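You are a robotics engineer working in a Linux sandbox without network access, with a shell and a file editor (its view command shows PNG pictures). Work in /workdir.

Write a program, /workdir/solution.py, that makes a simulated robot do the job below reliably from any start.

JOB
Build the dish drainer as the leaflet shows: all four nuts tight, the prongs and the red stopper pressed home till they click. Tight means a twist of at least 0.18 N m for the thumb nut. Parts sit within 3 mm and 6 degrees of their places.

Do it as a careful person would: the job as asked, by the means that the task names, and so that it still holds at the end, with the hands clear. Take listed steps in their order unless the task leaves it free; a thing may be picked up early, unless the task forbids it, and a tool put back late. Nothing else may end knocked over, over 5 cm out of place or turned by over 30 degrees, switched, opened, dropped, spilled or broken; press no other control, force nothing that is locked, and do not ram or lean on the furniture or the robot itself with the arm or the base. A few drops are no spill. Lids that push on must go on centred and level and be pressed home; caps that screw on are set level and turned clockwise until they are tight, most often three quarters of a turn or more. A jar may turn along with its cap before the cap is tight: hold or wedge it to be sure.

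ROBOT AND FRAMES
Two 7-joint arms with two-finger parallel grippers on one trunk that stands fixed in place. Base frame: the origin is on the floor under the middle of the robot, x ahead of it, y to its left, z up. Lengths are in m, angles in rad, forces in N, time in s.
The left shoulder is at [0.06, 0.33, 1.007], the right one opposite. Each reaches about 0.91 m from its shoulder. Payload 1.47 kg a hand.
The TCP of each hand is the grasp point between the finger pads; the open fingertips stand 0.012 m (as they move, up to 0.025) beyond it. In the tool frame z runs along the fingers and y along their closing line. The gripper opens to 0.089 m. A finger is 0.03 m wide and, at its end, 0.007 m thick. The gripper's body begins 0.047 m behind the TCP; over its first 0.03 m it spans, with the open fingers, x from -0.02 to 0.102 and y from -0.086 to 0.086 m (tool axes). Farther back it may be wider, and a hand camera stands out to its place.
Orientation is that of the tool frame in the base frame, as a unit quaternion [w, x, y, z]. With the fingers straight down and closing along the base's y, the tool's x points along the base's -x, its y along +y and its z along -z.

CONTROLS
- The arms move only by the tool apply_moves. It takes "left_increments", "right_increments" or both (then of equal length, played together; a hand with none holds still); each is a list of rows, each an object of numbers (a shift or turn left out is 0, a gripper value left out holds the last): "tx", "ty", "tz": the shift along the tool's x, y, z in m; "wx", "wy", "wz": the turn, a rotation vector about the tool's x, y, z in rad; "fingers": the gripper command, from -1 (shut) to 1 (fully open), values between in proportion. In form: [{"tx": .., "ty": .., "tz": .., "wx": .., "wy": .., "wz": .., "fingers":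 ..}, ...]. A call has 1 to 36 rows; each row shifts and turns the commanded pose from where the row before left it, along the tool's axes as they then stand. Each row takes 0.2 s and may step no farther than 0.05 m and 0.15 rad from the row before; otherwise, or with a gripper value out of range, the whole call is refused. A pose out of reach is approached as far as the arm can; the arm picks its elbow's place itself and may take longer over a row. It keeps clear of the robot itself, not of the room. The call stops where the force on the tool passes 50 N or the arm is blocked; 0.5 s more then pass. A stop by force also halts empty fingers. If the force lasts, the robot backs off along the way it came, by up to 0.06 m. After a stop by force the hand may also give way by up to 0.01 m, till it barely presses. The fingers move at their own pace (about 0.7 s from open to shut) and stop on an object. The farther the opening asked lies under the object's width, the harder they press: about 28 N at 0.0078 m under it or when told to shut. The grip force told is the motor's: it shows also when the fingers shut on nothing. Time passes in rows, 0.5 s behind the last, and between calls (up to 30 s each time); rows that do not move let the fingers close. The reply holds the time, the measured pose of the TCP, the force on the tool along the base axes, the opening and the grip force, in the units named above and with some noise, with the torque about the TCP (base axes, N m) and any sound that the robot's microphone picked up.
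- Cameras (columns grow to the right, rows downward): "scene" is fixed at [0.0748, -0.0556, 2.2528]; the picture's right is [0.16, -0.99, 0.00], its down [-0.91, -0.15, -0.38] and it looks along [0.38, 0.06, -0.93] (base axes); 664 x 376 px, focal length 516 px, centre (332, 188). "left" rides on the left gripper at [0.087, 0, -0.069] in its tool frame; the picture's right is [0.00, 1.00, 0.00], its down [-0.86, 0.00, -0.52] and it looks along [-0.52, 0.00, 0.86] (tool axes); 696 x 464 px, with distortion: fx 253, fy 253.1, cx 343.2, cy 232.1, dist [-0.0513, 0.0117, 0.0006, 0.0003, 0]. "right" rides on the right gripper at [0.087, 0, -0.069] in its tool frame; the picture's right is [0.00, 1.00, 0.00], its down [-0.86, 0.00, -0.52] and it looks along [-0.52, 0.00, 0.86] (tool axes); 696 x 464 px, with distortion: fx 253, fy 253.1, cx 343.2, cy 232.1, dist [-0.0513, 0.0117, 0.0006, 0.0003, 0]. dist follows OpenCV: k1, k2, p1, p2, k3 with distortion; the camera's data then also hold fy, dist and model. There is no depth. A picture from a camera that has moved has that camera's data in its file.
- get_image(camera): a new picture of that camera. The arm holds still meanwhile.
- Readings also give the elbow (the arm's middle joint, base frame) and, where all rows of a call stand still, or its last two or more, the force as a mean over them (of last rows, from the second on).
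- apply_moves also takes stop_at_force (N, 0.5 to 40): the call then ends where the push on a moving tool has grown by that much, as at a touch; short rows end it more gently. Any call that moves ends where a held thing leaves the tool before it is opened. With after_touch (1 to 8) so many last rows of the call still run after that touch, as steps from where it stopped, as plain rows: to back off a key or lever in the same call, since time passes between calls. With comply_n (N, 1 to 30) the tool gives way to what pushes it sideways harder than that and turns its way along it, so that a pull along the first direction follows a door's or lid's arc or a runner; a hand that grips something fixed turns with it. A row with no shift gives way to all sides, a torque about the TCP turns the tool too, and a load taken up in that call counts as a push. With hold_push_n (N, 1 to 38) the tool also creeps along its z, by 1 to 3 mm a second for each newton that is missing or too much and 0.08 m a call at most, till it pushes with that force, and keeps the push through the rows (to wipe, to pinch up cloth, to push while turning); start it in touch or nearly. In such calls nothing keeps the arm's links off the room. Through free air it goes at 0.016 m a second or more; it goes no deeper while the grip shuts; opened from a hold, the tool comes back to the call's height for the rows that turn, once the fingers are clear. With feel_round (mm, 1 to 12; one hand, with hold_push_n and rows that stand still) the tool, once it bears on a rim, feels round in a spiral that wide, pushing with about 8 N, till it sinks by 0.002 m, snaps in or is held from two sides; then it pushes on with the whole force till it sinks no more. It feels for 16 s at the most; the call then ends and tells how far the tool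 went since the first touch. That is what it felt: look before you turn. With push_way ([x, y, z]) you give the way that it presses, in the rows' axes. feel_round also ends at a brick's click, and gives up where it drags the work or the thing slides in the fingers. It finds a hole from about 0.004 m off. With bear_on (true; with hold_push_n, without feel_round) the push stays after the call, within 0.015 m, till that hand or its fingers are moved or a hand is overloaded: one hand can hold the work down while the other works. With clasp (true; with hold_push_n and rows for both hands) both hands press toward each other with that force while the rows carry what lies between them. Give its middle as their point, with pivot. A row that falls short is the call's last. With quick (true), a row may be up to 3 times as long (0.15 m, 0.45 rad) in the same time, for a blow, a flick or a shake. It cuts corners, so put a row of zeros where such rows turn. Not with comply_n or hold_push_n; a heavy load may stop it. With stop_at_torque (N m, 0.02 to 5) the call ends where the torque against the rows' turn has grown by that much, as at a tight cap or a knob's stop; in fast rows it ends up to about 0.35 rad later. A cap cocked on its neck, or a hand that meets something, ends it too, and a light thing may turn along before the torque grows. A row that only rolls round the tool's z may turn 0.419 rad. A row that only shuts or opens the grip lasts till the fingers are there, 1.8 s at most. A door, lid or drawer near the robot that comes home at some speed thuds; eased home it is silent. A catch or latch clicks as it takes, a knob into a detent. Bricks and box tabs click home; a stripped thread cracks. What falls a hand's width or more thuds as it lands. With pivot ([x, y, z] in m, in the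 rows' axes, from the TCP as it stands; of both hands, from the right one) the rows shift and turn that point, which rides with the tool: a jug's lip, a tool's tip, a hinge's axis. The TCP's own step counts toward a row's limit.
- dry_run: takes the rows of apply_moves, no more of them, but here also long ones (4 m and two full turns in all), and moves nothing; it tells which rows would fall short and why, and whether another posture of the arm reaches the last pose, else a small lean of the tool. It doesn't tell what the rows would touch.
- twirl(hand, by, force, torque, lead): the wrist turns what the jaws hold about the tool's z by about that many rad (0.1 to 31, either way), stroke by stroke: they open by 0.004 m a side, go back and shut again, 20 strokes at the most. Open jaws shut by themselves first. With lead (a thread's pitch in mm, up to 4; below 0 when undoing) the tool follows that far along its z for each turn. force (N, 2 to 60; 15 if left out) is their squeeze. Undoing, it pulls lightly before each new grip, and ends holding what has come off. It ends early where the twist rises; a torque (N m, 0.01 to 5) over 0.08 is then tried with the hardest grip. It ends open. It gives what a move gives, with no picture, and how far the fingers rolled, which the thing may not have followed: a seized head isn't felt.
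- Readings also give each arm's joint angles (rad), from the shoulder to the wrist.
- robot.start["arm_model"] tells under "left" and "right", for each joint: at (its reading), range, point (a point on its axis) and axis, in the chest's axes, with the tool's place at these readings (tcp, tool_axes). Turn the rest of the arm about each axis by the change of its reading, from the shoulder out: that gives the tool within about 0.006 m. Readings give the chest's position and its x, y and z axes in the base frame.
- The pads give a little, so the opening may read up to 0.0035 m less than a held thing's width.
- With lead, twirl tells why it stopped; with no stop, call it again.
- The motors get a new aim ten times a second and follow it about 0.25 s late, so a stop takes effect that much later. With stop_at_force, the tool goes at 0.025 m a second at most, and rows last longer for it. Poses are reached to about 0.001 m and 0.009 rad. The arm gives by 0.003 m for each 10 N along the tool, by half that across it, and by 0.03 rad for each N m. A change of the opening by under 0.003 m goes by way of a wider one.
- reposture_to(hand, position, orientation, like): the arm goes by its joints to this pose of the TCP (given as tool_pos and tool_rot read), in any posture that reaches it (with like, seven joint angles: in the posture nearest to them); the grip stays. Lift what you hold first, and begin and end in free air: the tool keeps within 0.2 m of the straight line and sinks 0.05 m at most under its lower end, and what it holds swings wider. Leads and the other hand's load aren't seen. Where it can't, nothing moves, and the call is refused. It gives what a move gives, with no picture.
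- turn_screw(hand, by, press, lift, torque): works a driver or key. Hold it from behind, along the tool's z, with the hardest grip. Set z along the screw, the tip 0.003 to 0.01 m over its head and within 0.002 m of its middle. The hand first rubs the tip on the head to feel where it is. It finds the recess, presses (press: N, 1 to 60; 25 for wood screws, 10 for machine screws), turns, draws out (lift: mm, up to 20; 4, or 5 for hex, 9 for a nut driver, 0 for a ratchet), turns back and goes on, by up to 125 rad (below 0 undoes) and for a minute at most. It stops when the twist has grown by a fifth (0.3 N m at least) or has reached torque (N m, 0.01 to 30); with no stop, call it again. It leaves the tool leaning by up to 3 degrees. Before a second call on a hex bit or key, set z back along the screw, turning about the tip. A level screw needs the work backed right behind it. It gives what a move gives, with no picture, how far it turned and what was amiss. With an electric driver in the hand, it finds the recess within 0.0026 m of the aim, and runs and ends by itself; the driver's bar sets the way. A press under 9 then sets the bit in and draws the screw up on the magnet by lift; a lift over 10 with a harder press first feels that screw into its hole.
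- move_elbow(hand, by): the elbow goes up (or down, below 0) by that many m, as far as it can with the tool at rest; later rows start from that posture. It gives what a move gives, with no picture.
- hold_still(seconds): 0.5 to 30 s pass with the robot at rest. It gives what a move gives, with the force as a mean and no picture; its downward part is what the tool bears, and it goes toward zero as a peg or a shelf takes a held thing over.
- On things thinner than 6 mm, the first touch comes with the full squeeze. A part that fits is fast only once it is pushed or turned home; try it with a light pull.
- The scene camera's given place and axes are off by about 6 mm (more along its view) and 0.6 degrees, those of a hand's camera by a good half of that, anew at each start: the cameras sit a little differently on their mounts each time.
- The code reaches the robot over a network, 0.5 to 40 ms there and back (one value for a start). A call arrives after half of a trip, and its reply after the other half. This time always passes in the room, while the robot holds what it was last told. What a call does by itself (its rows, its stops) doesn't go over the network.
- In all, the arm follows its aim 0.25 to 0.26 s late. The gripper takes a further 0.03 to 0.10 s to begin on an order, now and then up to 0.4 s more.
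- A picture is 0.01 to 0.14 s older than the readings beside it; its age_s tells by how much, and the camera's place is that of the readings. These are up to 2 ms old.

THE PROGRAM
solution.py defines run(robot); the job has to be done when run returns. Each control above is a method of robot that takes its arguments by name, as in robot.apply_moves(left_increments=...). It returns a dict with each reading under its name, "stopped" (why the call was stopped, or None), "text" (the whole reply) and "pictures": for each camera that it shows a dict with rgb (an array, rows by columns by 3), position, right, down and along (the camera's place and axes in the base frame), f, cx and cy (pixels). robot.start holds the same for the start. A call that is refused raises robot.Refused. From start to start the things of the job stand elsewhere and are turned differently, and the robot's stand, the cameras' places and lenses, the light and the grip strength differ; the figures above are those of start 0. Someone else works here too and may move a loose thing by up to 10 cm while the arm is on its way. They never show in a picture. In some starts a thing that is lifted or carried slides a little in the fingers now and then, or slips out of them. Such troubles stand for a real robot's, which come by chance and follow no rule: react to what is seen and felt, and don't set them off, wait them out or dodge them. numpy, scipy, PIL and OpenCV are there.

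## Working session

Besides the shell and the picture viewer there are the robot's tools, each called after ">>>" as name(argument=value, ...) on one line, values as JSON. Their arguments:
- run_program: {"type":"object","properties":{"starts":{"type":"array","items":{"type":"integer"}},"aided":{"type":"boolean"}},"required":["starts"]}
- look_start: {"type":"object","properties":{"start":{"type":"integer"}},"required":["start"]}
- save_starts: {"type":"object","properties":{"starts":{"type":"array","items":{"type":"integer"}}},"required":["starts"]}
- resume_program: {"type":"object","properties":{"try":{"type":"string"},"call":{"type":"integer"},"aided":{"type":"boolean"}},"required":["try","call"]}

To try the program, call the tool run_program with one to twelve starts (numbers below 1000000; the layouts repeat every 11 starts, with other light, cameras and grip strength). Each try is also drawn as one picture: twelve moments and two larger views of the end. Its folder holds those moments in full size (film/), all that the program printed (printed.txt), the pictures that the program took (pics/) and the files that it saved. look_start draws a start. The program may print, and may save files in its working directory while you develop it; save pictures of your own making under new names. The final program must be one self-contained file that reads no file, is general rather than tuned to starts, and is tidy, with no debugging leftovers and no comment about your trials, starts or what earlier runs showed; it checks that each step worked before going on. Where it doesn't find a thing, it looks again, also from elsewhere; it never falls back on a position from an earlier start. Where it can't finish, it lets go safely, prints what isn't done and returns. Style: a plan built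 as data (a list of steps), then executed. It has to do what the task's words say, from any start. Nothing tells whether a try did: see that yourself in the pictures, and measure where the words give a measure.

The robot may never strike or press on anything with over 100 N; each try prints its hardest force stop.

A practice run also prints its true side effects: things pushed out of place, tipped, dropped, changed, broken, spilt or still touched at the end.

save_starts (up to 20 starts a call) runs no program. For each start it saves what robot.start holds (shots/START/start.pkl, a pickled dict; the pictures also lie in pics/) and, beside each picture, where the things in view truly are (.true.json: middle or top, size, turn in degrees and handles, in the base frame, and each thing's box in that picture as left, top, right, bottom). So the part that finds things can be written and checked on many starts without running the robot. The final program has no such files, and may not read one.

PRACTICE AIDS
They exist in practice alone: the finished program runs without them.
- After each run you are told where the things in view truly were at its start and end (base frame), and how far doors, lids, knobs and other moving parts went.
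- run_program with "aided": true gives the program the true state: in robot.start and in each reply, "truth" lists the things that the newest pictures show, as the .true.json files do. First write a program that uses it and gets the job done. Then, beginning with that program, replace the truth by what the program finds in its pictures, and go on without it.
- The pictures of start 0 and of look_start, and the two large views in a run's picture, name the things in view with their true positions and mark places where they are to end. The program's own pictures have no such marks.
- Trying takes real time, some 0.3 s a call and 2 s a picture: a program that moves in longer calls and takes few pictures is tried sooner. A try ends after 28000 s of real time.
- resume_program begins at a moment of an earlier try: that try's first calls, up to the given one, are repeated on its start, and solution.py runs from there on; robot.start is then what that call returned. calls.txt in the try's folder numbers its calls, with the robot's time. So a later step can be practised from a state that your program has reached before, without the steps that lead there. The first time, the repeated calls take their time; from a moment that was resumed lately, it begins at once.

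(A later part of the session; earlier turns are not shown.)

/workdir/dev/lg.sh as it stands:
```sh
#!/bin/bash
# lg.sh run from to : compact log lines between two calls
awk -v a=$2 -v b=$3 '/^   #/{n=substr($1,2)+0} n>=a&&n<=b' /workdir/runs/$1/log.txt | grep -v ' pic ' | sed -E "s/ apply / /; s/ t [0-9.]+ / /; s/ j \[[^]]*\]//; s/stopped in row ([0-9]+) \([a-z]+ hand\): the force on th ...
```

```bash
cd /workdir; dev/lg.sh 015_start143 398 408 220; echo; dev/lg.sh 015_start143 540 640 220
```

```text
 #398 l 1 [685. 1.6 805.6] F [0.0, 0.0, 0.0] Tz 0.02 w 36.4 0.1 
 #399 l 1 [685.1 1.1 806.2] F [-0.6, 0.0, 0.2] Tz 0.04 w 36.4 0.1 
 #400 l 2 [686.5 2.3 806.1] F [0.2, 0.1, 0.2] Tz 0.0 w 36.4 0.1 
 #401 l 1 [685.4 1.8 806.3] F [-4.6, -0.2, 2.1] Tz -0.11 w 26.4 27.9 
 #402 l 27 [685.1 1.3 806.3] F [-1.5, -1.3, 1.3] Tz -0.11 w 24.3 28.3 {torque': 0.3} STOP r9 
 #403 l 1 [685.2 1.4 806.3] F [0.7, 0.0, 0.4] Tz 0.03 w 36.0 0.0 
 #404 l 3 [686.1 0.5 889.5] F [0.4, 0.0, 0.3] Tz -0.01 w 36.4 0.0 
> look_around
 fit check_base base m0.74 [-0.3 0.1 0. 0. 0. 0.9] [541.1 -34.5 740. ]
 fit shows_at nut m0.92 [ 0.7 0.5 0.3 -1.5 8.1 -0.1] [685.8 2.7 776.3]
 truth [('b nut', [-146, -29, 44], 335, 0)]
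> pick_up ('nut', 'left', array([884.3, 333. , 740. ]), 'cost 2.9 lean 0.60')
 #406 l 5 [701.5 31.4 888.4] F [-0.3, -1.3, -0.5] Tz -0.01 w 46.2 0.0 {'left hand out of reach, approached as far as the arm can': 'row 2 (row 2: the arm is stretched; short by 0.012 m and 0.052 rad)'}
PRINT #406 Trouble in fitting nut 4 of 4: the left arm fell short: out of reach
> recover
> pick_up ('nut', 'left', array([884.3, 333. , 740. ]), 'cost 2.9 lean 0.60')
 #407 l 4 [734.6 94.5 892.6] F [0.4, 0.4, 0.3] Tz 0.01 w 46.2 0.0 
 #408 l 7 [802.7 214.2 894.6] F [0.3, -0.1, -0.3] Tz 0.02 w 46.2 0.0 

 #540 r 1 [618.3 -55.7 877. ] F [-0.1, -0.6, -0.1] Tz 0.01 w 4.6 25.7 
 #541 r 12 [618.2 -56. 861.5] F [-0.4, 0.0, 1.2] Tz -0.04 w 4.6 25.6 {force': 4} STOP r11 
 #542 r 12 [617.8 -55.9 861.5] F [1.2, -0.2, -0.5] Tz -0.19 w 4.6 25.9 {torque': np.float64(0.14)} STOP r5 
 #543 r 1 [617.9 -55.9 861.5] F [-0.1, 0.2, -0.2] Tz 0.01 w 14.6 0.1 
 #544 r 2 [608.3 -56.5 893.2] F [0.3, -0.1, -0.2] Tz 0.03 w 14.6 0.1 
> look_around
 fit check_base base m0.91 [-0.3 -0.4 0. 0. 0. -2.3] [539.1 -35.3 740. ]
 fit shows_at hoop m0.88 [ 0.7 1.1 -0.2 -7.4 -7.9 13. ] [622.4 -56. 762.8]
 truth [(' hoop', [-82, 25, 67], 181, 0)]
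> pick_up ('hoop', 'right', array([ 669.9, -296.5, 747. ]), 'cost 0.4 lean 0.00')
 #546 r 2 [613.6 -74.5 894.4] F [-0.3, -0.3, 0.5] Tz 0.0 w 18.6 0.1 
 #547 r 7 [ 640. -173.7 894.3] F [0.6, 0.1, -0.1] Tz 0.03 w 18.6 0.1 
 #548 r 7 [ 670.5 -273.1 892.7] F [-1.5, 0.1, -0.1] Tz 0.05 w 18.6 0.1 
 fit relocate hoop m0.86 [-0.2 0.1 0. -3.2 0. -0.6] [ 669.7 -296.4 747. ]
 #550 r 3 [ 669. -273.9 870.5] F [-0.5, 0.9, 0.3] Tz 0.0 w 18.6 0.1 {force': 8} 
 fit relocate hoop m0.90 [-0.1 0.2 0. 0.8 -0. -0.6] [ 669.7 -296.2 747. ]
 #552 r 1 [ 669.9 -274.2 868.7] F [-0.1, -0.1, 0.5] Tz 0.01 w 18.6 0.0 
 #553 r 7 [ 670. -284.3 844.6] F [-0.4, -0.4, -0.3] Tz 0.0 w 18.6 0.1 {force': 5} 
 #554 r 1 [ 669.8 -284.4 844.4] F [-0.6, -1.0, -0.3] Tz -0.02 w 4.9 25.9 
 #555 r 11 [ 669.5 -284. 873.7] F [-0.4, 0.6, -0.7] Tz -0.01 w 4.9 25.8 {force': 3.5} 
> insert
 #556 r 4 [ 671. -283.7 965. ] F [-0.2, 0.1, 0.0] Tz -0.03 w 4.9 25.5 
 #557 r 2 [ 663.8 -265.9 964. ] F [-0.5, -0.4, -0.7] Tz 0.0 w 4.9 25.5 
 #558 r 7 [ 624.9 -162.6 964.6] F [0.2, 0.3, -0.8] Tz 0.01 w 4.9 25.9 
 #559 r 7 [587.3 -58.1 962.8] F [0.8, 0.1, -0.1] Tz 0.02 w 4.9 26.1 
 fit check_load hoop m0.87 [-0.3 -0.4 0.3 -1.4 0.7 -0.5] [590.7 -58. 864.3]
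 inhand hoop err(tool) [ 0.1 0.5 -0.8] tilt 0 est 0.2
 fit check_base base m0.97 [0. 0.6 0. 0. 0. 3.4] [539.1 -34.7 740. ]
 fit line_up sockets m1.00 [0.3 0.1 0. 0. 0. 2.1] [539.4 -34.6 740. ]
 #561 r 8 [588.2 -56. 883.3] F [-0.4, -0.2, -0.3] Tz 0.01 w 4.9 25.9 {force': 8} 
 fit check_load hoop m0.96 [-0.1 0.5 -0. -3.5 -1.9 0.1] [592.3 -56.1 785. ]
 inhand hoop err(tool) [-1. 22. 29.7] tilt 0 est 0.2
 fit check_base base m0.92 [ 0.1 -0.4 0. 0. 0. -2.8] [539.2 -35.1 740. ]
 fit line_up sockets m0.97 [0.3 0.5 0. 0. 0. 3.6] [539.5 -34.6 740. ]
 #563 r 1 [588.1 -58.1 883.4] F [-0.3, 0.1, -0.5] Tz 0.0 w 4.9 25.6 
 #564 r 1 [589. -58.7 879.9] F [-0.5, 0.3, 0.0] Tz 0.02 w 4.9 25.5 
 #565 r 1 [588.1 -57.9 878. ] F [0.5, 0.0, 0.1] Tz 0.0 w 4.9 26.6 
 #566 r 13 [588.8 -57.8 860.6] F [-0.3, -0.2, 1.3] Tz 0.04 w 4.9 25.8 {force': 4} STOP r12 
 #567 r 12 [587.9 -58.7 860.9] F [0.7, 0.6, 0.0] Tz -0.25 w 4.9 25.8 {torque': np.float64(0.22000000000000003)} STOP r6 
 #568 r 1 [587.9 -58.7 860.9] F [-0.4, 0.1, -0.6] Tz 0.01 w 14.9 0.0 
 #569 r 2 [579. -59.2 893.1] F [-0.6, 0.3, -0.2] Tz -0.03 w 14.9 0.1 
> look_around
 fit check_base base m0.94 [0. 0. 0. 0. 0. 0.5] [539.3 -35.1 740. ]
 fit shows_at hoop m0.20 [ -0.2 0.1 0.1 6.9 -13.7 -3.1] [591.7 -58.7 763.1]
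> look_around
 #571 r 7 [ 599.2 -74.6 1055.2] F [0.0, 0.1, -0.4] Tz 0.02 w 88.7 0.0 
 #573 r 6 [ 566.4 -111.2 1040.5] F [-0.4, 0.7, -0.8] Tz 0.01 w 88.7 0.1 
 #574 r 7 [ 527.7 -153.4 1024.7] F [-0.2, -0.4, 0.4] Tz -0.03 w 88.7 0.1 
 #576 r 5 [ 537.1 -115.7 1035. ] F [0.4, -0.1, 0.3] Tz 0.03 w 88.7 0.1 
 #577 r repos 0 [ 537.5 -115.8 1035. ] F [0.9, -0.5, -0.1] Tz 0.02 w 88.7 0.0 {'position': [0.5371, -0.1157, 1.035], 'orientation': [-0.058, 0.939, 0.276, 0.197], 'like': [0.38538718794521964, -0.148, 0.0, 2.138, 0.195, 
 #578 r 7 [ 550.3 -58.3 1051.2] F [-0.1, -0.2, -0.3] Tz 0.0 w 88.7 0.0 
 #580 r 4 [ 549.9 -33.1 1047.4] F [0.2, 0.0, -0.8] Tz 0.03 w 88.7 0.0 
 #581 r 7 [ 547.1 13.3 1037.9] F [0.1, -0.4, 0.0] Tz -0.02 w 88.7 0.0 
 fit check_base base m0.96 [0.1 0.2 0. 0. 0. 0.6] [539.4 -34.8 740. ]
 fit shows_at hoop m0.35 [ -0.2 0.5 -0. 2.7 -33.4 1. ] [591.8 -58. 763. ]
 fit check_base base m0.98 [0.1 0.2 0. 0. 0. 1.4] [539.4 -34.6 740. ]
 fit shows_at hoop m0.26 [ -1.2 0.6 -0. 7.2 -46. 2.6] [590.9 -57.5 763. ]
 fit check_base base m0.94 [-0.1 -0.5 0. 0. 0. -0.3] [539.3 -35.1 740. ]
 fit shows_at hoop m0.36 [ 0.2 -0.7 -0.1 44.9 -4.5 1.2] [592.2 -59.4 762.9]
 fit check_base base m0.98 [-0.2 -0.1 0. 0. 0. -0.3] [539.1 -35.2 740. ]
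 fit shows_at hoop m0.36 [ 1.3 0. 0. 6.1 -56.8 -5.4] [593. -58.7 763. ]
> look_around
 #583 r 5 [ 562.5 -28.7 1019.7] F [1.3, -0.2, -0.4] Tz -0.02 w 88.7 0.0 
 #584 r 7 [584.5 -94.3 993.4] F [-0.1, -0.7, -0.5] Tz 0.03 w 88.7 0.0 
 #586 r 7 [592.8 -77.4 984.9] F [0.6, -0.5, 0.4] Tz 0.04 w 88.7 0.1 
 #587 r 7 [600.4 -61.7 977.4] F [0.7, 0.0, -1.0] Tz 0.01 w 88.7 0.0 
 #589 r 6 [597.6 -56.1 977.5] F [0.4, 0.6, -0.2] Tz -0.01 w 88.7 0.0 
 #590 r 7 [594.9 -49.1 977.6] F [0.1, 0.1, -0.1] Tz -0.01 w 88.7 0.0 
 #591 r repos 0 [594.5 -48.5 978. ] F [0.1, 0.7, 0.4] Tz 0.01 w 88.7 0.0 {'position': [0.5949, -0.0491, 0.9776], 'orientation': [0.056, 0.814, 0.573, -0.082], 'like': [0.5428718499942667, 0.668, 0.0, 1.093, -0.356, 1.597
 #593 r 7 [577.2 -46.4 985.3] F [-0.1, 1.0, -0.4] Tz 0.01 w 88.7 0.0 
 #594 r 7 [560.4 -43.2 992.9] F [-0.6, -0.2, 1.1] Tz -0.01 w 88.7 0.0 
 fit check_base base m0.86 [-0.2 0.7 0. 0. 0. -0.4] [538.9 -34.5 740. ]
 fit shows_at hoop m0.23 [ -0.2 -0.2 -0. -3.6 -69.6 1.8] [591.4 -58.2 763. ]
 fit check_base base m0.93 [ 0. 0. 0. 0. 0. -0.6] [539. -34.4 740. ]
 fit shows_at hoop m0.42 [ -1.3 -0.2 -0.6 -3.1 -24.4 4.5] [590.3 -58.3 762.4]
 fit check_base base m0.96 [ 0.5 -0.6 0. 0. 0. -0.1] [539.5 -35. 740. ]
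 fit shows_at hoop m0.39 [ -0.3 -0.2 -0.3 -41.9 -37.1 -3.5] [591.9 -58.9 762.7]
 fit check_base base m0.93 [-0.4 0.4 0. 0. 0. 0.9] [539.1 -34.6 740. ]
 fit shows_at hoop m0.36 [-0.7 0.9 0.3 38. -6.7 -8.1] [591.1 -57.3 763.3]
PRINT #595 Trouble in fitting hoop 3 of 6: a hoop isn't in its place
> recover
> look_around
 #596 r 3 [569.6 -50.5 986.4] F [-0.1, -0.9, 0.5] Tz -0.04 w 88.7 0.2 
 #597 r 7 [599.2 -76.5 965.2] F [0.2, 0.6, 0.0] Tz 0.01 w 88.7 0.1 
 #599 r 6 [ 566.7 -112.1 950.8] F [0.4, 0.3, -0.5] Tz 0.02 w 88.7 0.1 
 #600 r 7 [ 527.5 -154.7 934. ] F [-0.1, 1.1, -0.1] Tz 0.02 w 88.7 0.1 
 #602 r 5 [ 538. -115.1 945.4] F [0.3, 0.0, 0.2] Tz -0.02 w 88.7 0.0 
 #603 r repos 0 [ 537.9 -115.2 945.5] F [0.6, -0.2, 0.7] Tz -0.01 w 88.7 0.0 {'position': [0.538, -0.1151, 0.9454], 'orientation': [-0.055, 0.939, 0.278, 0.195], 'like': [0.39114327974575597, -0.03, 0.0, 2.29, 0.155, 0.4
 #604 r 7 [550.1 -56.8 963.2] F [0.0, -0.2, -0.5] Tz 0.01 w 88.7 0.1 
 #605 r repos 0 [549.4 -56.7 963.3] F [-0.1, -0.2, -1.2] Tz -0.02 w 88.7 0.1 {'position': [0.5501, -0.0568, 0.9632], 'orientation': [0.003, 0.995, -0.014, 0.1], 'like': [0.5622054213993924, 0.204, 0.0, 1.868, -0.244, 0.9
 #607 r 4 [550.4 -33.7 957.9] F [-0.8, 0.3, 0.3] Tz 0.0 w 88.7 0.0 
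 #608 r 7 [549.2 14.2 949.6] F [-0.5, 0.2, -0.9] Tz 0.03 w 88.7 0.1 
 #610 r 5 [563.9 -28.8 931.4] F [1.0, -0.4, -0.4] Tz -0.04 w 88.7 0.1 
 #611 r 7 [586.7 -94.5 903.2] F [0.1, -0.5, -0.4] Tz 0.02 w 88.7 0.1 
 #613 r 7 [594.2 -77.1 896.7] F [0.4, -0.3, 0.2] Tz -0.02 w 88.7 0.0 
 #614 r 7 [601.8 -60.5 889.2] F [-0.4, -0.2, -0.2] Tz 0.02 w 88.7 0.1 
 #616 r 6 [599.5 -55.5 889.2] F [0.2, -0.4, -0.1] Tz -0.01 w 88.7 0.1 
 #617 r 7 [595.7 -48.7 888.6] F [-0.2, 0.0, 0.0] Tz 0.02 w 88.7 0.0 
 #619 r 7 [578.8 -44.7 896.3] F [-0.1, 0.8, 0.4] Tz 0.0 w 88.7 0.1 
 #620 r repos 0 [578.7 -45. 896.4] F [0.5, -0.8, 0.5] Tz -0.02 w 88.7 0.1 {'position': [0.5788, -0.0447, 0.8963], 'orientation': [0.104, 0.558, 0.821, -0.069], 'like': [0.6131385874077196, 0.546, 0.0, 1.546, -0.492, 1.19
 #621 r 7 [558.7 -42.3 903.5] F [-0.8, 0.8, 1.3] Tz 0.0 w 88.7 0.0 
 spot hoop [ 669.8 -334.4 747. ] T4 s0.65 m0.91 [ 669.1 -367.3 747. ] T1 s0.59 m0.85
 SEEN [('hoop', [0.588, -0.058, 0.807], 8), ('hoop', [0.67, -0.33, 0.791], 5), ('hoop', [0.67, -0.368, 0.791], 5), ('hoop', [0.67, -0.406, 0.791], 5)]
 truth []
> pick_up ('hoop', 'right', array([ 669.1, -367.3, 747. ]), 'cost 0.7 lean 0.00')
 #623 r 7 [ 588. -124.9 902. ] F [-0.2, -0.4, 0.2] Tz 0.02 w 18.3 0.0 
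 #624 r 7 [ 614.9 -208.7 898. ] F [-0.5, -0.4, 0.6] Tz 0.01 w 18.3 0.0 
 #625 r 7 [ 641.3 -293. 895.3] F [-0.1, 0.4, 0.6] Tz 0.0 w 18.3 0.1 
 #626 r 7 [ 669.3 -375.6 893.9] F [-0.2, 0.2, 0.6] Tz 0.01 w 18.3 0.0 
 fit relocate hoop m0.88 [ -0.3 -1.9 0. -17. 0.4 23.1] [ 668.8 -369.1 747. ]
 #628 r 3 [ 669.9 -374.8 871.2] F [-0.5, 0.2, 0.6] Tz -0.06 w 18.3 0.0 {force': 8} 
 fit relocate hoop m0.90 [ 0.3 -1.2 0. -12.6 -0. -1.9] [ 669.1 -370.3 747. ]
 #630 r 1 [ 668.6 -373.6 867.2] F [-0.2, -0.4, 0.7] Tz 0.01 w 18.3 0.1 
 #631 r 6 [ 668.5 -367.8 844.3] F [-0.3, 0.4, 0.5] Tz -0.01 w 18.3 0.0 {force': 5} 
 #632 r 1 [ 668.1 -367.9 843.8] F [0.2, 0.3, 0.3] Tz 0.01 w 4.7 25.7 
 #633 r 11 [ 668. -368.4 873.1] F [0.3, -0.1, 0.5] Tz -0.05 w 4.7 25.6 {force': 3.5} 
> insert
 #634 r 3 [ 667.2 -368.5 964.4] F [-0.1, -0.9, -1.0] Tz 0.02 w 4.7 25.6 
 #635 r 7 [ 626.7 -211.3 964.9] F [0.4, -0.1, -1.0] Tz 0.02 w 4.7 26.0 
 #636 r 7 [585.8 -55.4 964.8] F [0.4, -0.2, -0.5] Tz 0.02 w 4.7 26.1 
 fit check_load hoop m0.87 [ -0. 2.2 -0.4 -17.5 -4.1 0.9] [587.5 -56.4 867.8]
 inhand hoop err(tool) [ 0.6 -0.9 -0.1] tilt 2 est 0.9
 fit check_base base m0.93 [-0. 0.4 0. 0. 0. -0.1] [539.1 -34.3 740. ]
 fit line_up sockets m0.93 [0.2 0.1 0. 0. 0. 1.1] [539.2 -34.2 740. ]
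 #638 r 9 [588.4 -56.2 883.3] F [0.5, -1.0, -0.5] Tz 0.05 w 4.7 25.6 {force': 8} 
 fit check_load hoop m0.88 [ 1.3 -3. 1.2 33.6 4.6 -0.3] [594.6 -58.3 786.1]
 SLIDE hoop [ 1.3 -3. 1.2 33.6 4.6 -0.4]
 inhand hoop err(tool) [ -1.7 -20.3 30.8] tilt 0 est 1.8
 fit check_base base m0.88 [ 0.2 -0.3 0. 0. 0. 0.1] [539.3 -34.6 740. ]
 fit line_up sockets m0.90 [0.1 0.1 0. 0. 0. 1.5] [539.4 -34.5 740. ]
 #640 r 1 [588.3 -56.1 881.3] F [0.7, 0.4, -1.5] Tz 0.05 w 4.7 25.9 
```

```bash
cd /workdir; dev/lg.sh 015_start149 505 598 220
```

```text
 #505 r 1 [620.8 72.6 878.2] F [0.2, -0.5, 0.2] Tz 0.01 w 4.8 22.9 
 #506 r 1 [622. 72.8 875.5] F [0.0, -0.2, 0.2] Tz 0.02 w 4.8 22.8 
 #507 r 12 [622.5 73.3 859.6] F [-0.2, 0.2, 1.2] Tz 0.0 w 4.8 22.6 {force': 4} STOP r12 
 #508 r 12 [622.2 72.2 859.7] F [-1.1, 0.6, 0.1] Tz -0.27 w 4.8 22.6 {torque': np.float64(0.18000000000000002)} STOP r5 
 #509 r 1 [622.2 72.2 859.7] F [0.4, 0.0, 0.1] Tz -0.01 w 14.7 0.2 
 #510 r 2 [622.6 62.9 892.9] F [0.8, -1.7, -0.5] Tz 0.0 w 14.7 0.0 
> look_around
 fit check_base base m0.91 [ 0. -0.3 0. 0. 0. -0.5] [599.1 -35.2 740. ]
 fit shows_at hoop m0.89 [ 0.5 0.1 0. 10.9 0.3 11.1] [621.2 77.1 763. ]
 truth [(' hoop', [-110, 27, 67], 0, 1)]
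> pick_up ('hoop', 'right', array([ 670.7, -346. , 747. ]), 'cost 0.3 lean 0.00')
 #512 r 5 [ 642. -101.5 894.7] F [-0.2, 0.1, 0.2] Tz 0.02 w 18.8 0.1 
 #513 r 7 [ 669.7 -347.8 892.2] F [-0.6, 0.2, 0.2] Tz -0.01 w 18.8 0.1 
 fit relocate hoop m0.86 [-0.2 0.4 0. -3. -0. -0.3] [ 670.5 -345.6 747. ]
 #515 r 3 [ 669.9 -348. 869.5] F [0.2, 0.9, -0.5] Tz 0.02 w 18.8 0.0 {force': 8} 
 fit relocate hoop m0.87 [ 0.3 -0.2 0. -1.5 -0. -0.8] [ 670.7 -345.8 747. ]
 #517 r 1 [ 671.2 -346.6 866.6] F [0.1, 0.2, 0.1] Tz 0.0 w 18.8 0.1 
 #518 r 6 [ 670.5 -340.9 843.7] F [0.1, -0.5, -0.2] Tz 0.0 w 18.8 0.0 {force': 5} 
 #519 r 1 [ 670.5 -341. 844.6] F [0.1, -1.5, -0.3] Tz 0.0 w 4.7 22.7 
 #520 r 11 [ 670.9 -341. 875.7] F [0.6, 0.8, 0.0] Tz 0.02 w 4.7 23.5 {force': 3.5} 
> insert
 #521 r 3 [ 669. -340.6 963.8] F [-0.3, -0.5, 0.0] Tz -0.02 w 4.7 23.0 
 #522 r 4 [ 653.8 -212.4 965.5] F [0.8, 0.6, -0.3] Tz -0.01 w 4.7 23.0 
 #523 r 7 [622.2 42.6 965.9] F [-0.4, 0.8, 0.3] Tz -0.01 w 4.7 23.0 
 fit check_load hoop m0.95 [ -0.4 0.6 -0.4 -14.8 -3.1 -0.2] [621.9 46. 868.7]
 inhand hoop err(tool) [-0. 0.3 -0.6] tilt 1 est 0.7
 fit check_base base m0.96 [ 0.1 -0.1 0. 0. 0. 0.8] [599.3 -35.3 740. ]
 fit line_up sockets m1.00 [ 0.4 -0.3 0. 0. 0. -0.6] [599.7 -35.5 740. ]
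 #525 r 9 [622.9 41.9 884.5] F [0.0, 0.2, -1.1] Tz 0.03 w 4.7 23.4 {force': 8} 
 fit check_load hoop m0.98 [-0.3 -0.1 0. 1.6 -1.1 0.1] [622.7 45.9 787.3]
 inhand hoop err(tool) [ -0.2 -21.3 32. ] tilt 1 est 0.3
 fit check_base base m0.82 [-0.1 -0.4 0. 0. 0. -2.5] [599.2 -35.7 740. ]
 fit line_up sockets m0.91 [0.3 0.2 0. 0. 0. 1.4] [599.5 -35.5 740. ]
 #527 r 1 [623.4 42.8 880.9] F [0.1, 0.4, 0.1] Tz 0.02 w 4.7 22.6 
 #528 r 1 [623.4 42.4 878.7] F [-0.3, 0.3, -0.5] Tz -0.01 w 4.7 22.6 
 #529 r 1 [622.3 42.8 876.1] F [-0.8, 0.8, -0.9] Tz -0.02 w 4.7 23.1 
 #530 r 12 [622.5 42.7 860.2] F [0.5, 0.0, 1.6] Tz -0.02 w 4.7 22.8 {force': 4} STOP r11 
 #531 r 12 [622.2 42.4 860.3] F [-0.2, 0.1, 0.1] Tz -0.18 w 4.7 23.4 {torque': np.float64(0.16)} STOP r6 
 #532 r 1 [622.3 42.3 860.4] F [0.2, -0.1, 0.8] Tz 0.01 w 14.6 0.0 
 #533 r 2 [623.2 31.6 893.4] F [-0.5, 0.0, -0.1] Tz -0.02 w 14.6 0.1 
> look_around
 fit check_base base m0.90 [-0.2 0.3 0. 0. 0. 2.2] [599. -35.4 740. ]
 fit shows_at hoop m0.13 [-0.3 -0.3 0. 6. -7. -1. ] [621.6 46.6 763. ]
> look_around
 #535 r 7 [617.4 8.7 939.9] F [0.6, 0.3, 1.1] Tz -0.04 w 89.0 0.0 
 #536 r 7 [611.4 -12.6 988.2] F [-0.4, 0.0, -0.1] Tz -0.01 w 89.0 0.0 
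 #537 r repos 0 [611.3 -12.3 988.2] F [-0.8, 0.4, 0.2] Tz 0.01 w 89.0 0.1 {'position': [0.6114, -0.0126, 0.9882], 'orientation': [-0.059, 0.757, 0.65, -0.009], 'like': [0.4734651282144681, 0.681, 0.0, 1.052, -0.113, 1.47
 #538 r 7 [ 606. -35.6 1035.1] F [0.5, 0.0, 0.0] Tz 0.02 w 89.0 0.0 
 #540 r 6 [ 588.5 -44.5 1028.8] F [0.0, -0.5, 0.5] Tz -0.01 w 89.0 0.1 
 #541 r 7 [ 568. -56. 1024.] F [0.5, -0.3, 0.4] Tz -0.01 w 89.0 0.0 
 #543 r 5 [ 574.4 -15.5 1035.4] F [0.3, -0.7, -0.2] Tz -0.04 w 89.0 0.1 
 #544 r 7 [ 580.7 43.1 1050.9] F [0.1, -1.1, 0.5] Tz -0.01 w 89.0 0.2 
 #546 r 4 [ 574.6 52.9 1044.7] F [-0.7, -0.6, 0.4] Tz 0.01 w 89.0 0.1 
 #547 r 7 [ 561.4 73.6 1030.3] F [-0.2, -0.1, 0.2] Tz -0.01 w 89.0 0.1 
 fit check_base base m0.98 [ 1. -0.1 0. 0. 0. -0.1] [600. -35.5 740. ]
 fit shows_at hoop m0.48 [ 0.2 -1.2 0. 17.5 -3. 8. ] [623.2 45.5 763. ]
 fit check_base base m0.98 [-0.8 0.1 0. 0. 0. -0.7] [599.1 -35.4 740. ]
 fit shows_at hoop m0.35 [-0. -1.1 -0. 8.4 -4.2 -1.2] [622.1 45.7 763. ]
 fit check_base base m0.97 [-0.2 0.3 0. 0. 0. 1.1] [599. -35.1 740. ]
 fit shows_at hoop m0.42 [ -0.5 0.3 -0. 19.6 -31.4 9.5] [621.4 47.5 763. ]
 fit check_base base m0.99 [ 0.5 0.2 0. 0. 0. -0.2] [599.5 -35. 740. ]
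 fit shows_at hoop m0.41 [ 0.2 0.2 -0. 39. 11.4 -6.4] [622.7 47.5 763. ]
> look_around
 #549 r 5 [ 585.6 48.2 1015.5] F [0.6, 0.6, -0.1] Tz 0.02 w 89.0 0.0 
 #550 r 7 [621.3 10.5 993.5] F [-0.1, -0.9, -0.7] Tz 0.0 w 89.0 0.0 
 #552 r 7 [614. -6.3 982.2] F [0.3, -0.8, 0.2] Tz 0.02 w 89.0 0.1 
 #553 r 7 [606.4 -23.9 971.5] F [-0.4, -0.1, 0.1] Tz 0.0 w 89.0 0.1 
 #555 r 6 [603.8 -20.3 970.7] F [0.5, -0.7, -0.1] Tz 0.0 w 89.0 0.0 
 #556 r 7 [600.2 -15.4 971.4] F [0.4, 0.9, -0.1] Tz -0.01 w 89.0 0.2 
 #557 r repos 0 [600. -15.5 971.7] F [-0.1, -0.5, -0.2] Tz 0.03 w 89.0 0.0 {'position': [0.6002, -0.0154, 0.9714], 'orientation': [0.061, 0.779, 0.619, -0.078], 'like': [0.5890843219763595, 0.764, 0.0, 0.948, -0.382, 1.6
 #559 r 7 [594.3 23.4 981.4] F [-0.6, -0.2, -0.1] Tz 0.0 w 89.0 0.1 
 #560 r 7 [589.1 59.2 992.4] F [0.0, 0.3, 0.0] Tz -0.01 w 89.0 0.1 
 #561 r repos 0 [588.9 59.4 992.5] F [0.2, -0.4, -0.1] Tz 0.04 w 89.0 0.1 {'position': [0.5891, 0.0592, 0.9924], 'orientation': [0.147, 0.173, 0.974, -0.027], 'like': [0.7400807868281787, 0.564, 0.0, 1.288, -0.518, 1.234
 fit check_base base m1.00 [0.7 0.3 0. 0. 0. 1.3] [600.3 -34.7 740. ]
 fit shows_at hoop m0.27 [ 0.4 -2. 0.6 -11.4 -6.5 -1.1] [623.5 45.5 763.6]
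 fit check_base base m0.97 [-1. 0. 0. 0. 0. -1.1] [599.2 -34.7 740. ]
 fit shows_at hoop m0.29 [ 0.2 -0.8 0.5 7. -38.2 7.7] [622.3 46.8 763.5]
 fit check_base base m0.96 [-0.1 -0.6 0. 0. 0. -0.6] [599.1 -35.2 740. ]
 fit shows_at hoop m0.28 [ -0.1 -0.5 -0.1 3.9 -12. -1.2] [622. 46.5 762.9]
 fit check_base base m0.92 [ 1.2 -0.7 0. 0. 0. -1. ] [600.2 -36. 740. ]
 fit shows_at hoop m0.39 [ -0.3 -0.3 -0.4 54.4 -46.5 -8.2] [623. 46. 762.6]
PRINT #562 Trouble in fitting hoop 2 of 6: a hoop isn't in its place
> recover
> look_around
 #563 r 3 [599.9 51.5 985.6] F [-0.3, 0.1, -0.7] Tz -0.03 w 89.0 0.0 
 #564 r 7 [632.7 29.2 966.6] F [0.2, -0.1, 0.0] Tz 0.03 w 89.0 0.1 
 #566 r 6 [603.9 -9.1 951.6] F [0.2, -0.6, 0.5] Tz 0.04 w 89.0 0.1 
 #567 r 7 [569.2 -56. 935.7] F [-0.2, 0.1, 0.6] Tz 0.01 w 89.0 0.0 
 #569 r 5 [575.8 -17.2 947.2] F [0.2, -0.3, 0.1] Tz 0.01 w 89.0 0.0 
 #570 r 7 [582.5 42.7 962.4] F [-0.4, -0.5, 0.6] Tz -0.02 w 89.0 0.1 
 #572 r 4 [579.1 65.5 957.9] F [-0.7, -0.4, 0.1] Tz 0.0 w 89.0 0.0 
 #573 r 7 [572.4 112.5 949.7] F [0.6, -0.1, 0.6] Tz 0.01 w 89.0 0.0 
 #575 r 6 [595.7 65.4 929.7] F [-0.6, -0.3, 0.2] Tz -0.03 w 89.0 0.1 
 #576 r 7 [622.5 8.9 903.3] F [-0.7, -0.8, 0.2] Tz -0.02 w 89.0 0.1 
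 #578 r 7 [620.7 9.7 898. ] F [-0.3, 0.1, 0.8] Tz 0.01 w 89.0 0.1 
 #579 r 7 [620.2 9.4 893.5] F [0.1, 0.0, 0.6] Tz 0.04 w 89.0 0.0 
 #581 r 6 [617.4 15.2 893. ] F [0.4, 0.1, 0.5] Tz 0.0 w 89.0 0.0 
 #582 r 7 [612.9 19.8 893.7] F [-0.8, -0.1, 0.3] Tz 0.02 w 89.0 0.1 
 #584 r 7 [601.2 39.8 899. ] F [-0.2, 0.4, -0.6] Tz 0.01 w 89.0 0.0 
 #585 r 7 [589.2 58.2 904.3] F [-0.8, -0.6, 0.0] Tz 0.01 w 89.0 0.1 
 spot hoop [622.3 48.3 763.2] T7 s0.28 m0.79
 SEEN [('hoop', [0.67, -0.266, 0.791], 5), ('hoop', [0.622, 0.042, 0.807], 8), ('hoop', [0.67, -0.456, 0.791], 5)]
 truth []
> pick_up ('hoop', 'right', array([622.3, 48.3, 763.2]), 'cost 0.3 lean 0.00')
 #587 r 2 [590.4 56.8 903.1] F [-0.3, -0.3, -0.3] Tz 0.01 w 18.5 0.1 
 #588 r 7 [599.2 47.4 902.8] F [-0.3, -0.8, -0.8] Tz 0.02 w 18.5 0.1 
 #589 r 7 [599.6 44.8 902.4] F [0.2, 0.1, -0.6] Tz 0.02 w 18.5 0.1 {'right hand out of reach, approached as far as the arm can': 'row 2 (row 2: the arm is stretched; short by 0.002 m and 0.087 rad)'}
PRINT #589 Trouble in fitting hoop 2 of 6: the right arm fell short: out of reach
> recover
> pick_up ('hoop', 'right', array([622.3, 48.3, 763.2]), 'cost 0.3 lean 0.00')
 #590 r 6 [599.5 42. 901.4] F [0.3, 0.3, 0.1] Tz -0.01 w 18.5 0.1 {'right hand out of reach, approached as far as the arm can': 'row 1 (row 1: the arm is stretched; short by 0.002 m and 0.087 rad)'}
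PRINT #590 Trouble in fitting hoop 2 of 6: the right arm fell short: out of reach
> recover
> pick_up ('hoop', 'right', array([622.3, 48.3, 763.2]), 'cost 0.3 lean 0.00')
 #591 r 6 [599.4 41.2 901.4] F [0.1, 0.0, 0.0] Tz 0.0 w 18.5 0.1 {'right hand out of reach, approached as far as the arm can': 'row 1 (row 1: the arm is stretched; short by 0.002 m and 0.087 rad)'}
PRINT #591 Trouble in fitting hoop 2 of 6: the right arm fell short: out of reach
> recover
> pick_up ('hoop', 'right', array([622.3, 48.3, 763.2]), 'cost 0.3 lean 0.00')
 #592 r 6 [597.6 39. 900.6] F [0.4, 0.2, -0.3] Tz 0.01 w 18.5 0.1 {'right hand out of reach, approached as far as the arm can': 'row 1 (row 1: the arm is stretched; short by 0.003 m and 0.052 rad)'}
PRINT #592 Trouble in fitting hoop 2 of 6: the right arm fell short: out of reach
> recover
> pick_up ('hoop', 'right', array([622.3, 48.3, 763.2]), 'cost 0.3 lean 0.00')
 #593 r 5 [596.8 37.8 900.6] F [-0.4, -0.5, -0.1] Tz -0.01 w 18.5 0.1 {'right hand out of reach, approached as far as the arm can': 'row 1 (row 1: the arm is stretched; short by 0.002 m and 0.087 rad)'}
PRINT #593 Trouble in fitting hoop 2 of 6: the right arm fell short: out of reach
> recover
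> pick_up ('hoop', 'right', array([622.3, 48.3, 763.2]), 'cost 0.3 lean 0.00')
 #594 r 5 [596.6 37.2 899.3] F [-0.9, 0.2, -0.2] Tz 0.01 w 18.5 0.0 {'right hand out of reach, approached as far as the arm can': 'row 1 (row 1: the arm is stretched; short by 0.002 m and 0.087 rad)'}
PRINT #594 Trouble in fitting hoop 2 of 6: the right arm fell short: out of reach
> recover
> pick_up ('hoop', 'right', array([622.3, 48.3, 763.2]), 'cost 0.3 lean 0.00')
 #595 r 5 [595.9 36.2 899.7] F [0.3, 0.2, 0.3] Tz 0.03 w 18.5 0.0 {'right hand out of reach, approached as far as the arm can': 'row 1 (row 1: the arm is stretched; short by 0.002 m and 0.052 rad)'}
PRINT #595 Trouble in fitting hoop 2 of 6: the right arm fell short: out of reach
 #596 r 2 [579. 3.8 910.5] F [-1.3, 0.7, -0.4] Tz 0.01 w 18.5 0.1 
 #597 r 7 [ 481.4 -181.7 975.1] F [-0.1, 0.4, 0.4] Tz 0.0 w 18.5 0.2 
 #598 r 7 [ 379.6 -369.5 1040. ] F [0.1, -0.2, -0.1] Tz -0.01 w 18.5 0.0 
PRINT #598 Not done: fitting hoop 2 of 6, fitting hoop 3 of 6, fitting hoop 4 of 6, fitting hoop 5 of 6, fitting hoop 6 of 6, fitting stopper 1 of 1, fitting green cup 1 of 1, fitting pink cup 1 of 1, fitting prong 1 of 
real 1570.6751747131348
```

```bash
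cd /workdir; tail -1 runs/015_start143/log.txt; tail -qn1 runs/014_*/log.txt | cut -c1-50; nproc; head -50 dev/e5.py dev/e6.py dev/e7.py | cut -c1-200
```

```text
real 3441.148927927017
real 87.30443167686462
real 312.91357946395874
real 238.88731122016907
real 1526.9624001979828
real 224.25627899169922
real 199.78302526474
real 1464.4800848960876
real 194.5571208000183
real 2260.466370820999
real 188.82247877120972
real 184.42646050453186
2
==> dev/e5.py <==
def run(robot):
    L,R=Arm(robot,'left'),Arm(robot,'right')
    key=robot.start['pictures']['scene']['position'][0]
    try:
        {K7:expA,K29:expB,K18:expC}[round(float(key),3)](robot,L,R)
    except Exception:
        import traceback; log(traceback.format_exc())
def pick(A,T,w,h=0.12,shut=0):
    A.go(shift(z=h)@T,w=w); A.creep(T); A.grip(shut); A.dz(h)
def pre(robot,L,R):
    R.go(tool_pose([0.35,-0.4,1.05],1.5))
    pick(L,tool_pose([0.3944,0.3004,0.744+0.028],0.001),0.045)
    T=BASE@tool_pose([-0.036,-0.028,0.049+0.028+0.002],0)
    L.go(shift(z=0.05)@T); L.creep(T)
    L.dz(-0.037,stop_at_force=5,step=0.003,tag='down')
    L.grip(0.045); L.dz(0.1)
    pick(L,tool_pose([0.3624,0.4134,0.744+0.028],-1.2),0.05,0.14)
    T=BASE@tool_pose([-0.146,-0.028,0.049+0.028+0.002],np.pi/2+2.0)
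    L.go(shift(z=0.1)@T); L.creep(T)
    L.dz(-0.02,stop_at_force=4,step=0.002,tag='down')
    if L.tool[2,3]>0.813: L.call([{}]*3,'feel',hold_push_n=6,feel_round=4)
F=lambda w:w/0.04435-1
def expA(robot,L,R,grip=0.0,lead=0.0008):
    pre(robot,L,R)
    for i in range(12):
        L.call([{'wz':0.41,'tz':lead*0.41/6.283}]*11,'turn',stop_at_torque=0.1)
        if L.reply['stopped']: break
        L.call([{'fingers':F(0.036)}]+[{'wz':-0.41}]*11+[{},{'fingers':F(grip)}],'back')
    L.call([{}]*3,'still'); L.pic()
    L.call([{'fingers':F(0.036)}]+[{'wz':-0.41}]*2+[{},{'fingers':F(0)}],'back')
    for i in range(10): L.call([{'wz':0.02 if i<6 else 0.1},{}],'tight')
    L.pic(); L.grip(0.04); L.aim=L.tool; L.dz(0.05)
def expC(robot,L,R): expA(robot,L,R,0.023,0.001)
def expB(robot,L,R):
    L.go(tool_pose([0.35,0.4,1.05],-1.5))
    pick(R,tool_pose([0.2235,-0.235,0.74+0.008],0.0,-0.25)@shift(z=-0.023),0.04,0.15); R.pic()
    T=BASE@tool_pose([0.127,-0.086,0.016+0.008+0.002],np.pi/2+1.3,-0.25)@shift(z=-0.023)
    R.go(shift(z=0.14)@T); R.creep(T); R.pic()
    R.dz(-0.01,stop_at_force=4,step=0.002,tag='down')
    R.call([{}]*3,'feel',hold_push_n=12,feel_round=4,push_way=(-R.aim[2,:3]).tolist()); R.pic()
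    R.grip(0.04); R.dz(0.03); R.pic()
    T=BASE@tool_pose([0.127,-0.086,0.016+0.04],np.pi/2+1.3)
    R.go(T,w=0,still=3); R.dz(-0.02,stop_at_force=4,step=0.002,tag='down')
    for i in range(8):
        R.dz(-0.0015,tag='press',still=2)
        if R.get('force')[2]>32: break
    R.dz(0.04,w=0.05); R.pic(); R.dz(0.1)
    pick(R,tool_pose([0.47,-0.163,0.832+0.012],0.0),0.02,0.06)
    R.go(tool_pose([0.28,-0.05,0.90],0.0)); R.grip(0.04); R.dz(0.05); R.pic()
    R.go(tool_pose([0.35,-0.4,1.0],0))

==> dev/e6.py <==
def run(robot):
    L,R=Arm(robot,'left'),Arm(robot,'right')
    key=robot.start['pictures']['scene']['position'][0]
    try:
        {K7:expA,K29:expB}.get(round(float(key),3),expC)(robot,L,R)
    except Exception:
        import traceback; log(traceback.format_exc())
def pick(A,T,w,h=0.12,shut=0):
    A.go(shift(z=h)@T,w=w); A.creep(T); A.grip(shut); A.dz(h)
def pre(robot,L,R):
    R.go(tool_pose([0.35,-0.4,1.05],1.5))
    pick(L,tool_pose([0.3944,0.3004,0.744+0.028],0.001),0.045)
    T=BASE@tool_pose([-0.036,-0.028,0.049+0.028+0.002],0)
    L.go(shift(z=0.05)@T); L.creep(T)
    L.dz(-0.037,stop_at_force=5,step=0.003,tag='down')
    L.grip(0.045); L.dz(0.1)
    pick(L,tool_pose([0.3624,0.4134,0.744+0.032],-1.2),0.05,0.14)
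    T=BASE@tool_pose([-0.146,-0.028,0.049+0.032+0.002],np.pi/2+2.0)
    L.go(shift(z=0.1)@T); L.creep(T)
    L.dz(-0.02,stop_at_force=4,step=0.002,tag='down')
    if L.tool[2,3]>0.817: L.call([{}]*3,'feel',hold_push_n=6,feel_round=4)
F=lambda w:w/0.04435-1

def nut(L):
    t=[t for t in L.reply['truth'] if t['name']=='thumb nut' and t['centre'][2]>0.77]
    return [(a['yaw'],a['centre'][2]) for a in t],round(np.degrees(yaw_of(L.tool)),1)
def tq(robot,L,n=5):
    v=[]
    for i in range(n):
        L.reply=robot.hold_still(seconds=0.5); v.append(L.get('wrist_torque')[2])
    log('TQ',v,nut(L))
def run_down(robot,L,R,grip=0.0,lead=0.0007,tq0=0.1):
    pre(robot,L,R); L.pic(); log('TQ',nut(L))
    for i in range(12):
        L.call([{'wz':0.3808,'tz':lead*0.38/6.283}]*11,'turn',stop_at_torque=tq0); log('TQ',nut(L))
        if L.reply['stopped']: break
        L.call([{'fingers':F(0.036)}]+[{'wz':-0.3808}]*11+[{},{'fingers':F(grip)}],'back')
    tq(robot,L); log('TQ',list(L.reply))
def expA(robot,L,R):
    run_down(robot,L,R)
    for i in range(12): L.call([{'wz':0.03 if i<4 else 0.06}]*2,'tight'); tq(robot,L,4)
    L.grip(0.04); L.aim=L.tool; L.dz(0.05)
def expB(robot,L,R):
    run_down(robot,L,R,0.022)
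    for t in (0.2,0.25,0.3,0.4,0.5):
        L.reply=robot.twirl(hand='left',by=0.6,force=15,torque=t,lead=0.7); L.note('twirl'); log('TQ',nut(L))
    L.grip(0.04); L.aim=L.tool; L.dz(0.05)
def expC(robot,L,R):
    run_down(robot,L,R,tq0=0.2)
    for t in (0.2,0.25,0.3,0.4,0.5):

==> dev/e7.py <==
TABLE=0.74; FULLY_OPEN=0.0887
class Camera: pass
def run(robot):
    arms=[Arm(robot,s) for s in ('left','right')]
    b=[t for t in robot.start['truth'] if t['name']=='drainer base'][0]['centre']
    for a in arms: a.go(shift(z=max(0,1.07-a.aim[2,3]))@a.aim,a.rest)
    for a in arms:
        s=a.sign
        for x,y,h,yaw,lean in [(0.42,0.36,.33,0,0.1),(0.52,0.36,.33,1.5,0.45),(0.64,0.33,.33,0,0.5),(0.55,0.22,.33,-1.5,0.2)]:
            a.go(tool_pose([x,y*s,TABLE+h],yaw*s,lean)); robot.get_image(camera=a.side)
        for x,y,h,yaw,lean in [(-0.04,0.2,.2,-1.7,-0.1),(-0.06,0.2,.19,-0.2,0.0),(-0.08,0.12,.17,0,0.6),(-0.04,0.14,.19,1.5,-0.1)]:
            a.go(tool_pose([b[0]+x,b[1]+y*s,TABLE+h],yaw*s,lean)); robot.get_image(camera=a.side)
        a.go(a.rest)
```

```bash
cd /workdir; for r in runs/014_* runs/015_* runs/013_* runs/012_*; do echo $r; grep -E "stop_at_torque.*|truth \[\(' hoop" $r/log.txt | awk '/truth/{print prev; print $0} {prev=$0}' | grep -E "w [45]\.|hoop" | sed -E "s/ j \[[^]]*\]//; s/stopped in row ([0-9]+).*/r\1/; s/apply [0-9]+ t [0-9.]+//" | paste - - | cut -c1-210; done
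```

```text
runs/014_start130
runs/014_start131
runs/014_start132
runs/014_start133
runs/014_start134
runs/014_start135
runs/014_start136
   #481 r  [646.  120.9 861.2] F [-0.1, -0.9, 0.4] Tz -0.28 w 4.5 26.4 {'stop_at_torque': 0.18} STOP r4	  truth [(' hoop', [-104, 26, 67], -1, 8)]
   #603 r  [645.1 102.3 859.4] F [-0.8, 2.2, 1.8] Tz -0.19 w 5.3 26.3 {'stop_at_torque': 0.18} STOP r5	  truth [(' hoop', [-72, 27, 52], 0, 69)]
runs/014_start137
runs/014_start138
   #452 r  [619.2  72.6 859.9] F [-0.5, 0.1, -0.3] Tz -0.19 w 4.8 25.9 {'stop_at_torque': 0.18} STOP r6	  truth [(' hoop', [-112, 27, 67], 1, 1)]
   #472 r  [619.   41.9 862. ] F [0.8, -0.6, 0.6] Tz -0.11 w 4.7 26.0 {'stop_at_torque': 0.18} STOP r8	  truth [(' hoop', [-82, 26, 67], 1, 1)]
   #492 r  [619.9  11.5 861. ] F [-0.5, 1.1, 0.3] Tz -0.23 w 4.7 26.3 {'stop_at_torque': 0.18} STOP r7	  truth [(' hoop', [-52, 27, 67], 1, 2)]
   #512 r  [623.3 -17.4 860.2] F [-1.0, 0.1, -0.2] Tz -0.08 w 5.0 25.8 {'stop_at_torque': 0.18} STOP r4	  truth [(' hoop', [-17, 27, 67], 0, 8)]
   #532 r  [621.4 -48.3 861. ] F [-0.6, -0.6, -0.4] Tz -0.08 w 4.7 25.7 {'stop_at_torque': 0.18} STOP r6	  truth [(' hoop', [14, 28, 67], 0, 8)]
   #552 r  [623.  -76.2 861.4] F [0.2, -0.5, -0.3] Tz -0.11 w 4.5 26.2 {'stop_at_torque': 0.18} STOP r8	  truth [(' hoop', [39, 27, 67], 1, 0)]
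runs/014_start139
runs/014_start140
runs/015_start143
   #517 r  [649.2 -55.5 858.8] F [0.0, -0.3, 0.0] Tz -0.19 w 4.9 25.8 {'stop_at_torque': np.float64(0.19000000000000003)} STOP r6	  truth [(' hoop', [-112, 26, 67], 181, 0)]
   #542 r  [617.8 -55.9 861.5] F [1.2, -0.2, -0.5] Tz -0.19 w 4.6 25.9 {'stop_at_torque': np.float64(0.14)} STOP r5	  truth [(' hoop', [-82, 25, 67], 181, 0)]
runs/015_start149
   #508 r  [622.2  72.2 859.7] F [-1.1, 0.6, 0.1] Tz -0.27 w 4.8 22.6 {'stop_at_torque': np.float64(0.18000000000000002)} STOP r5	  truth [(' hoop', [-110, 27, 67], 0, 1)]
runs/013_start122
runs/012_start122
```

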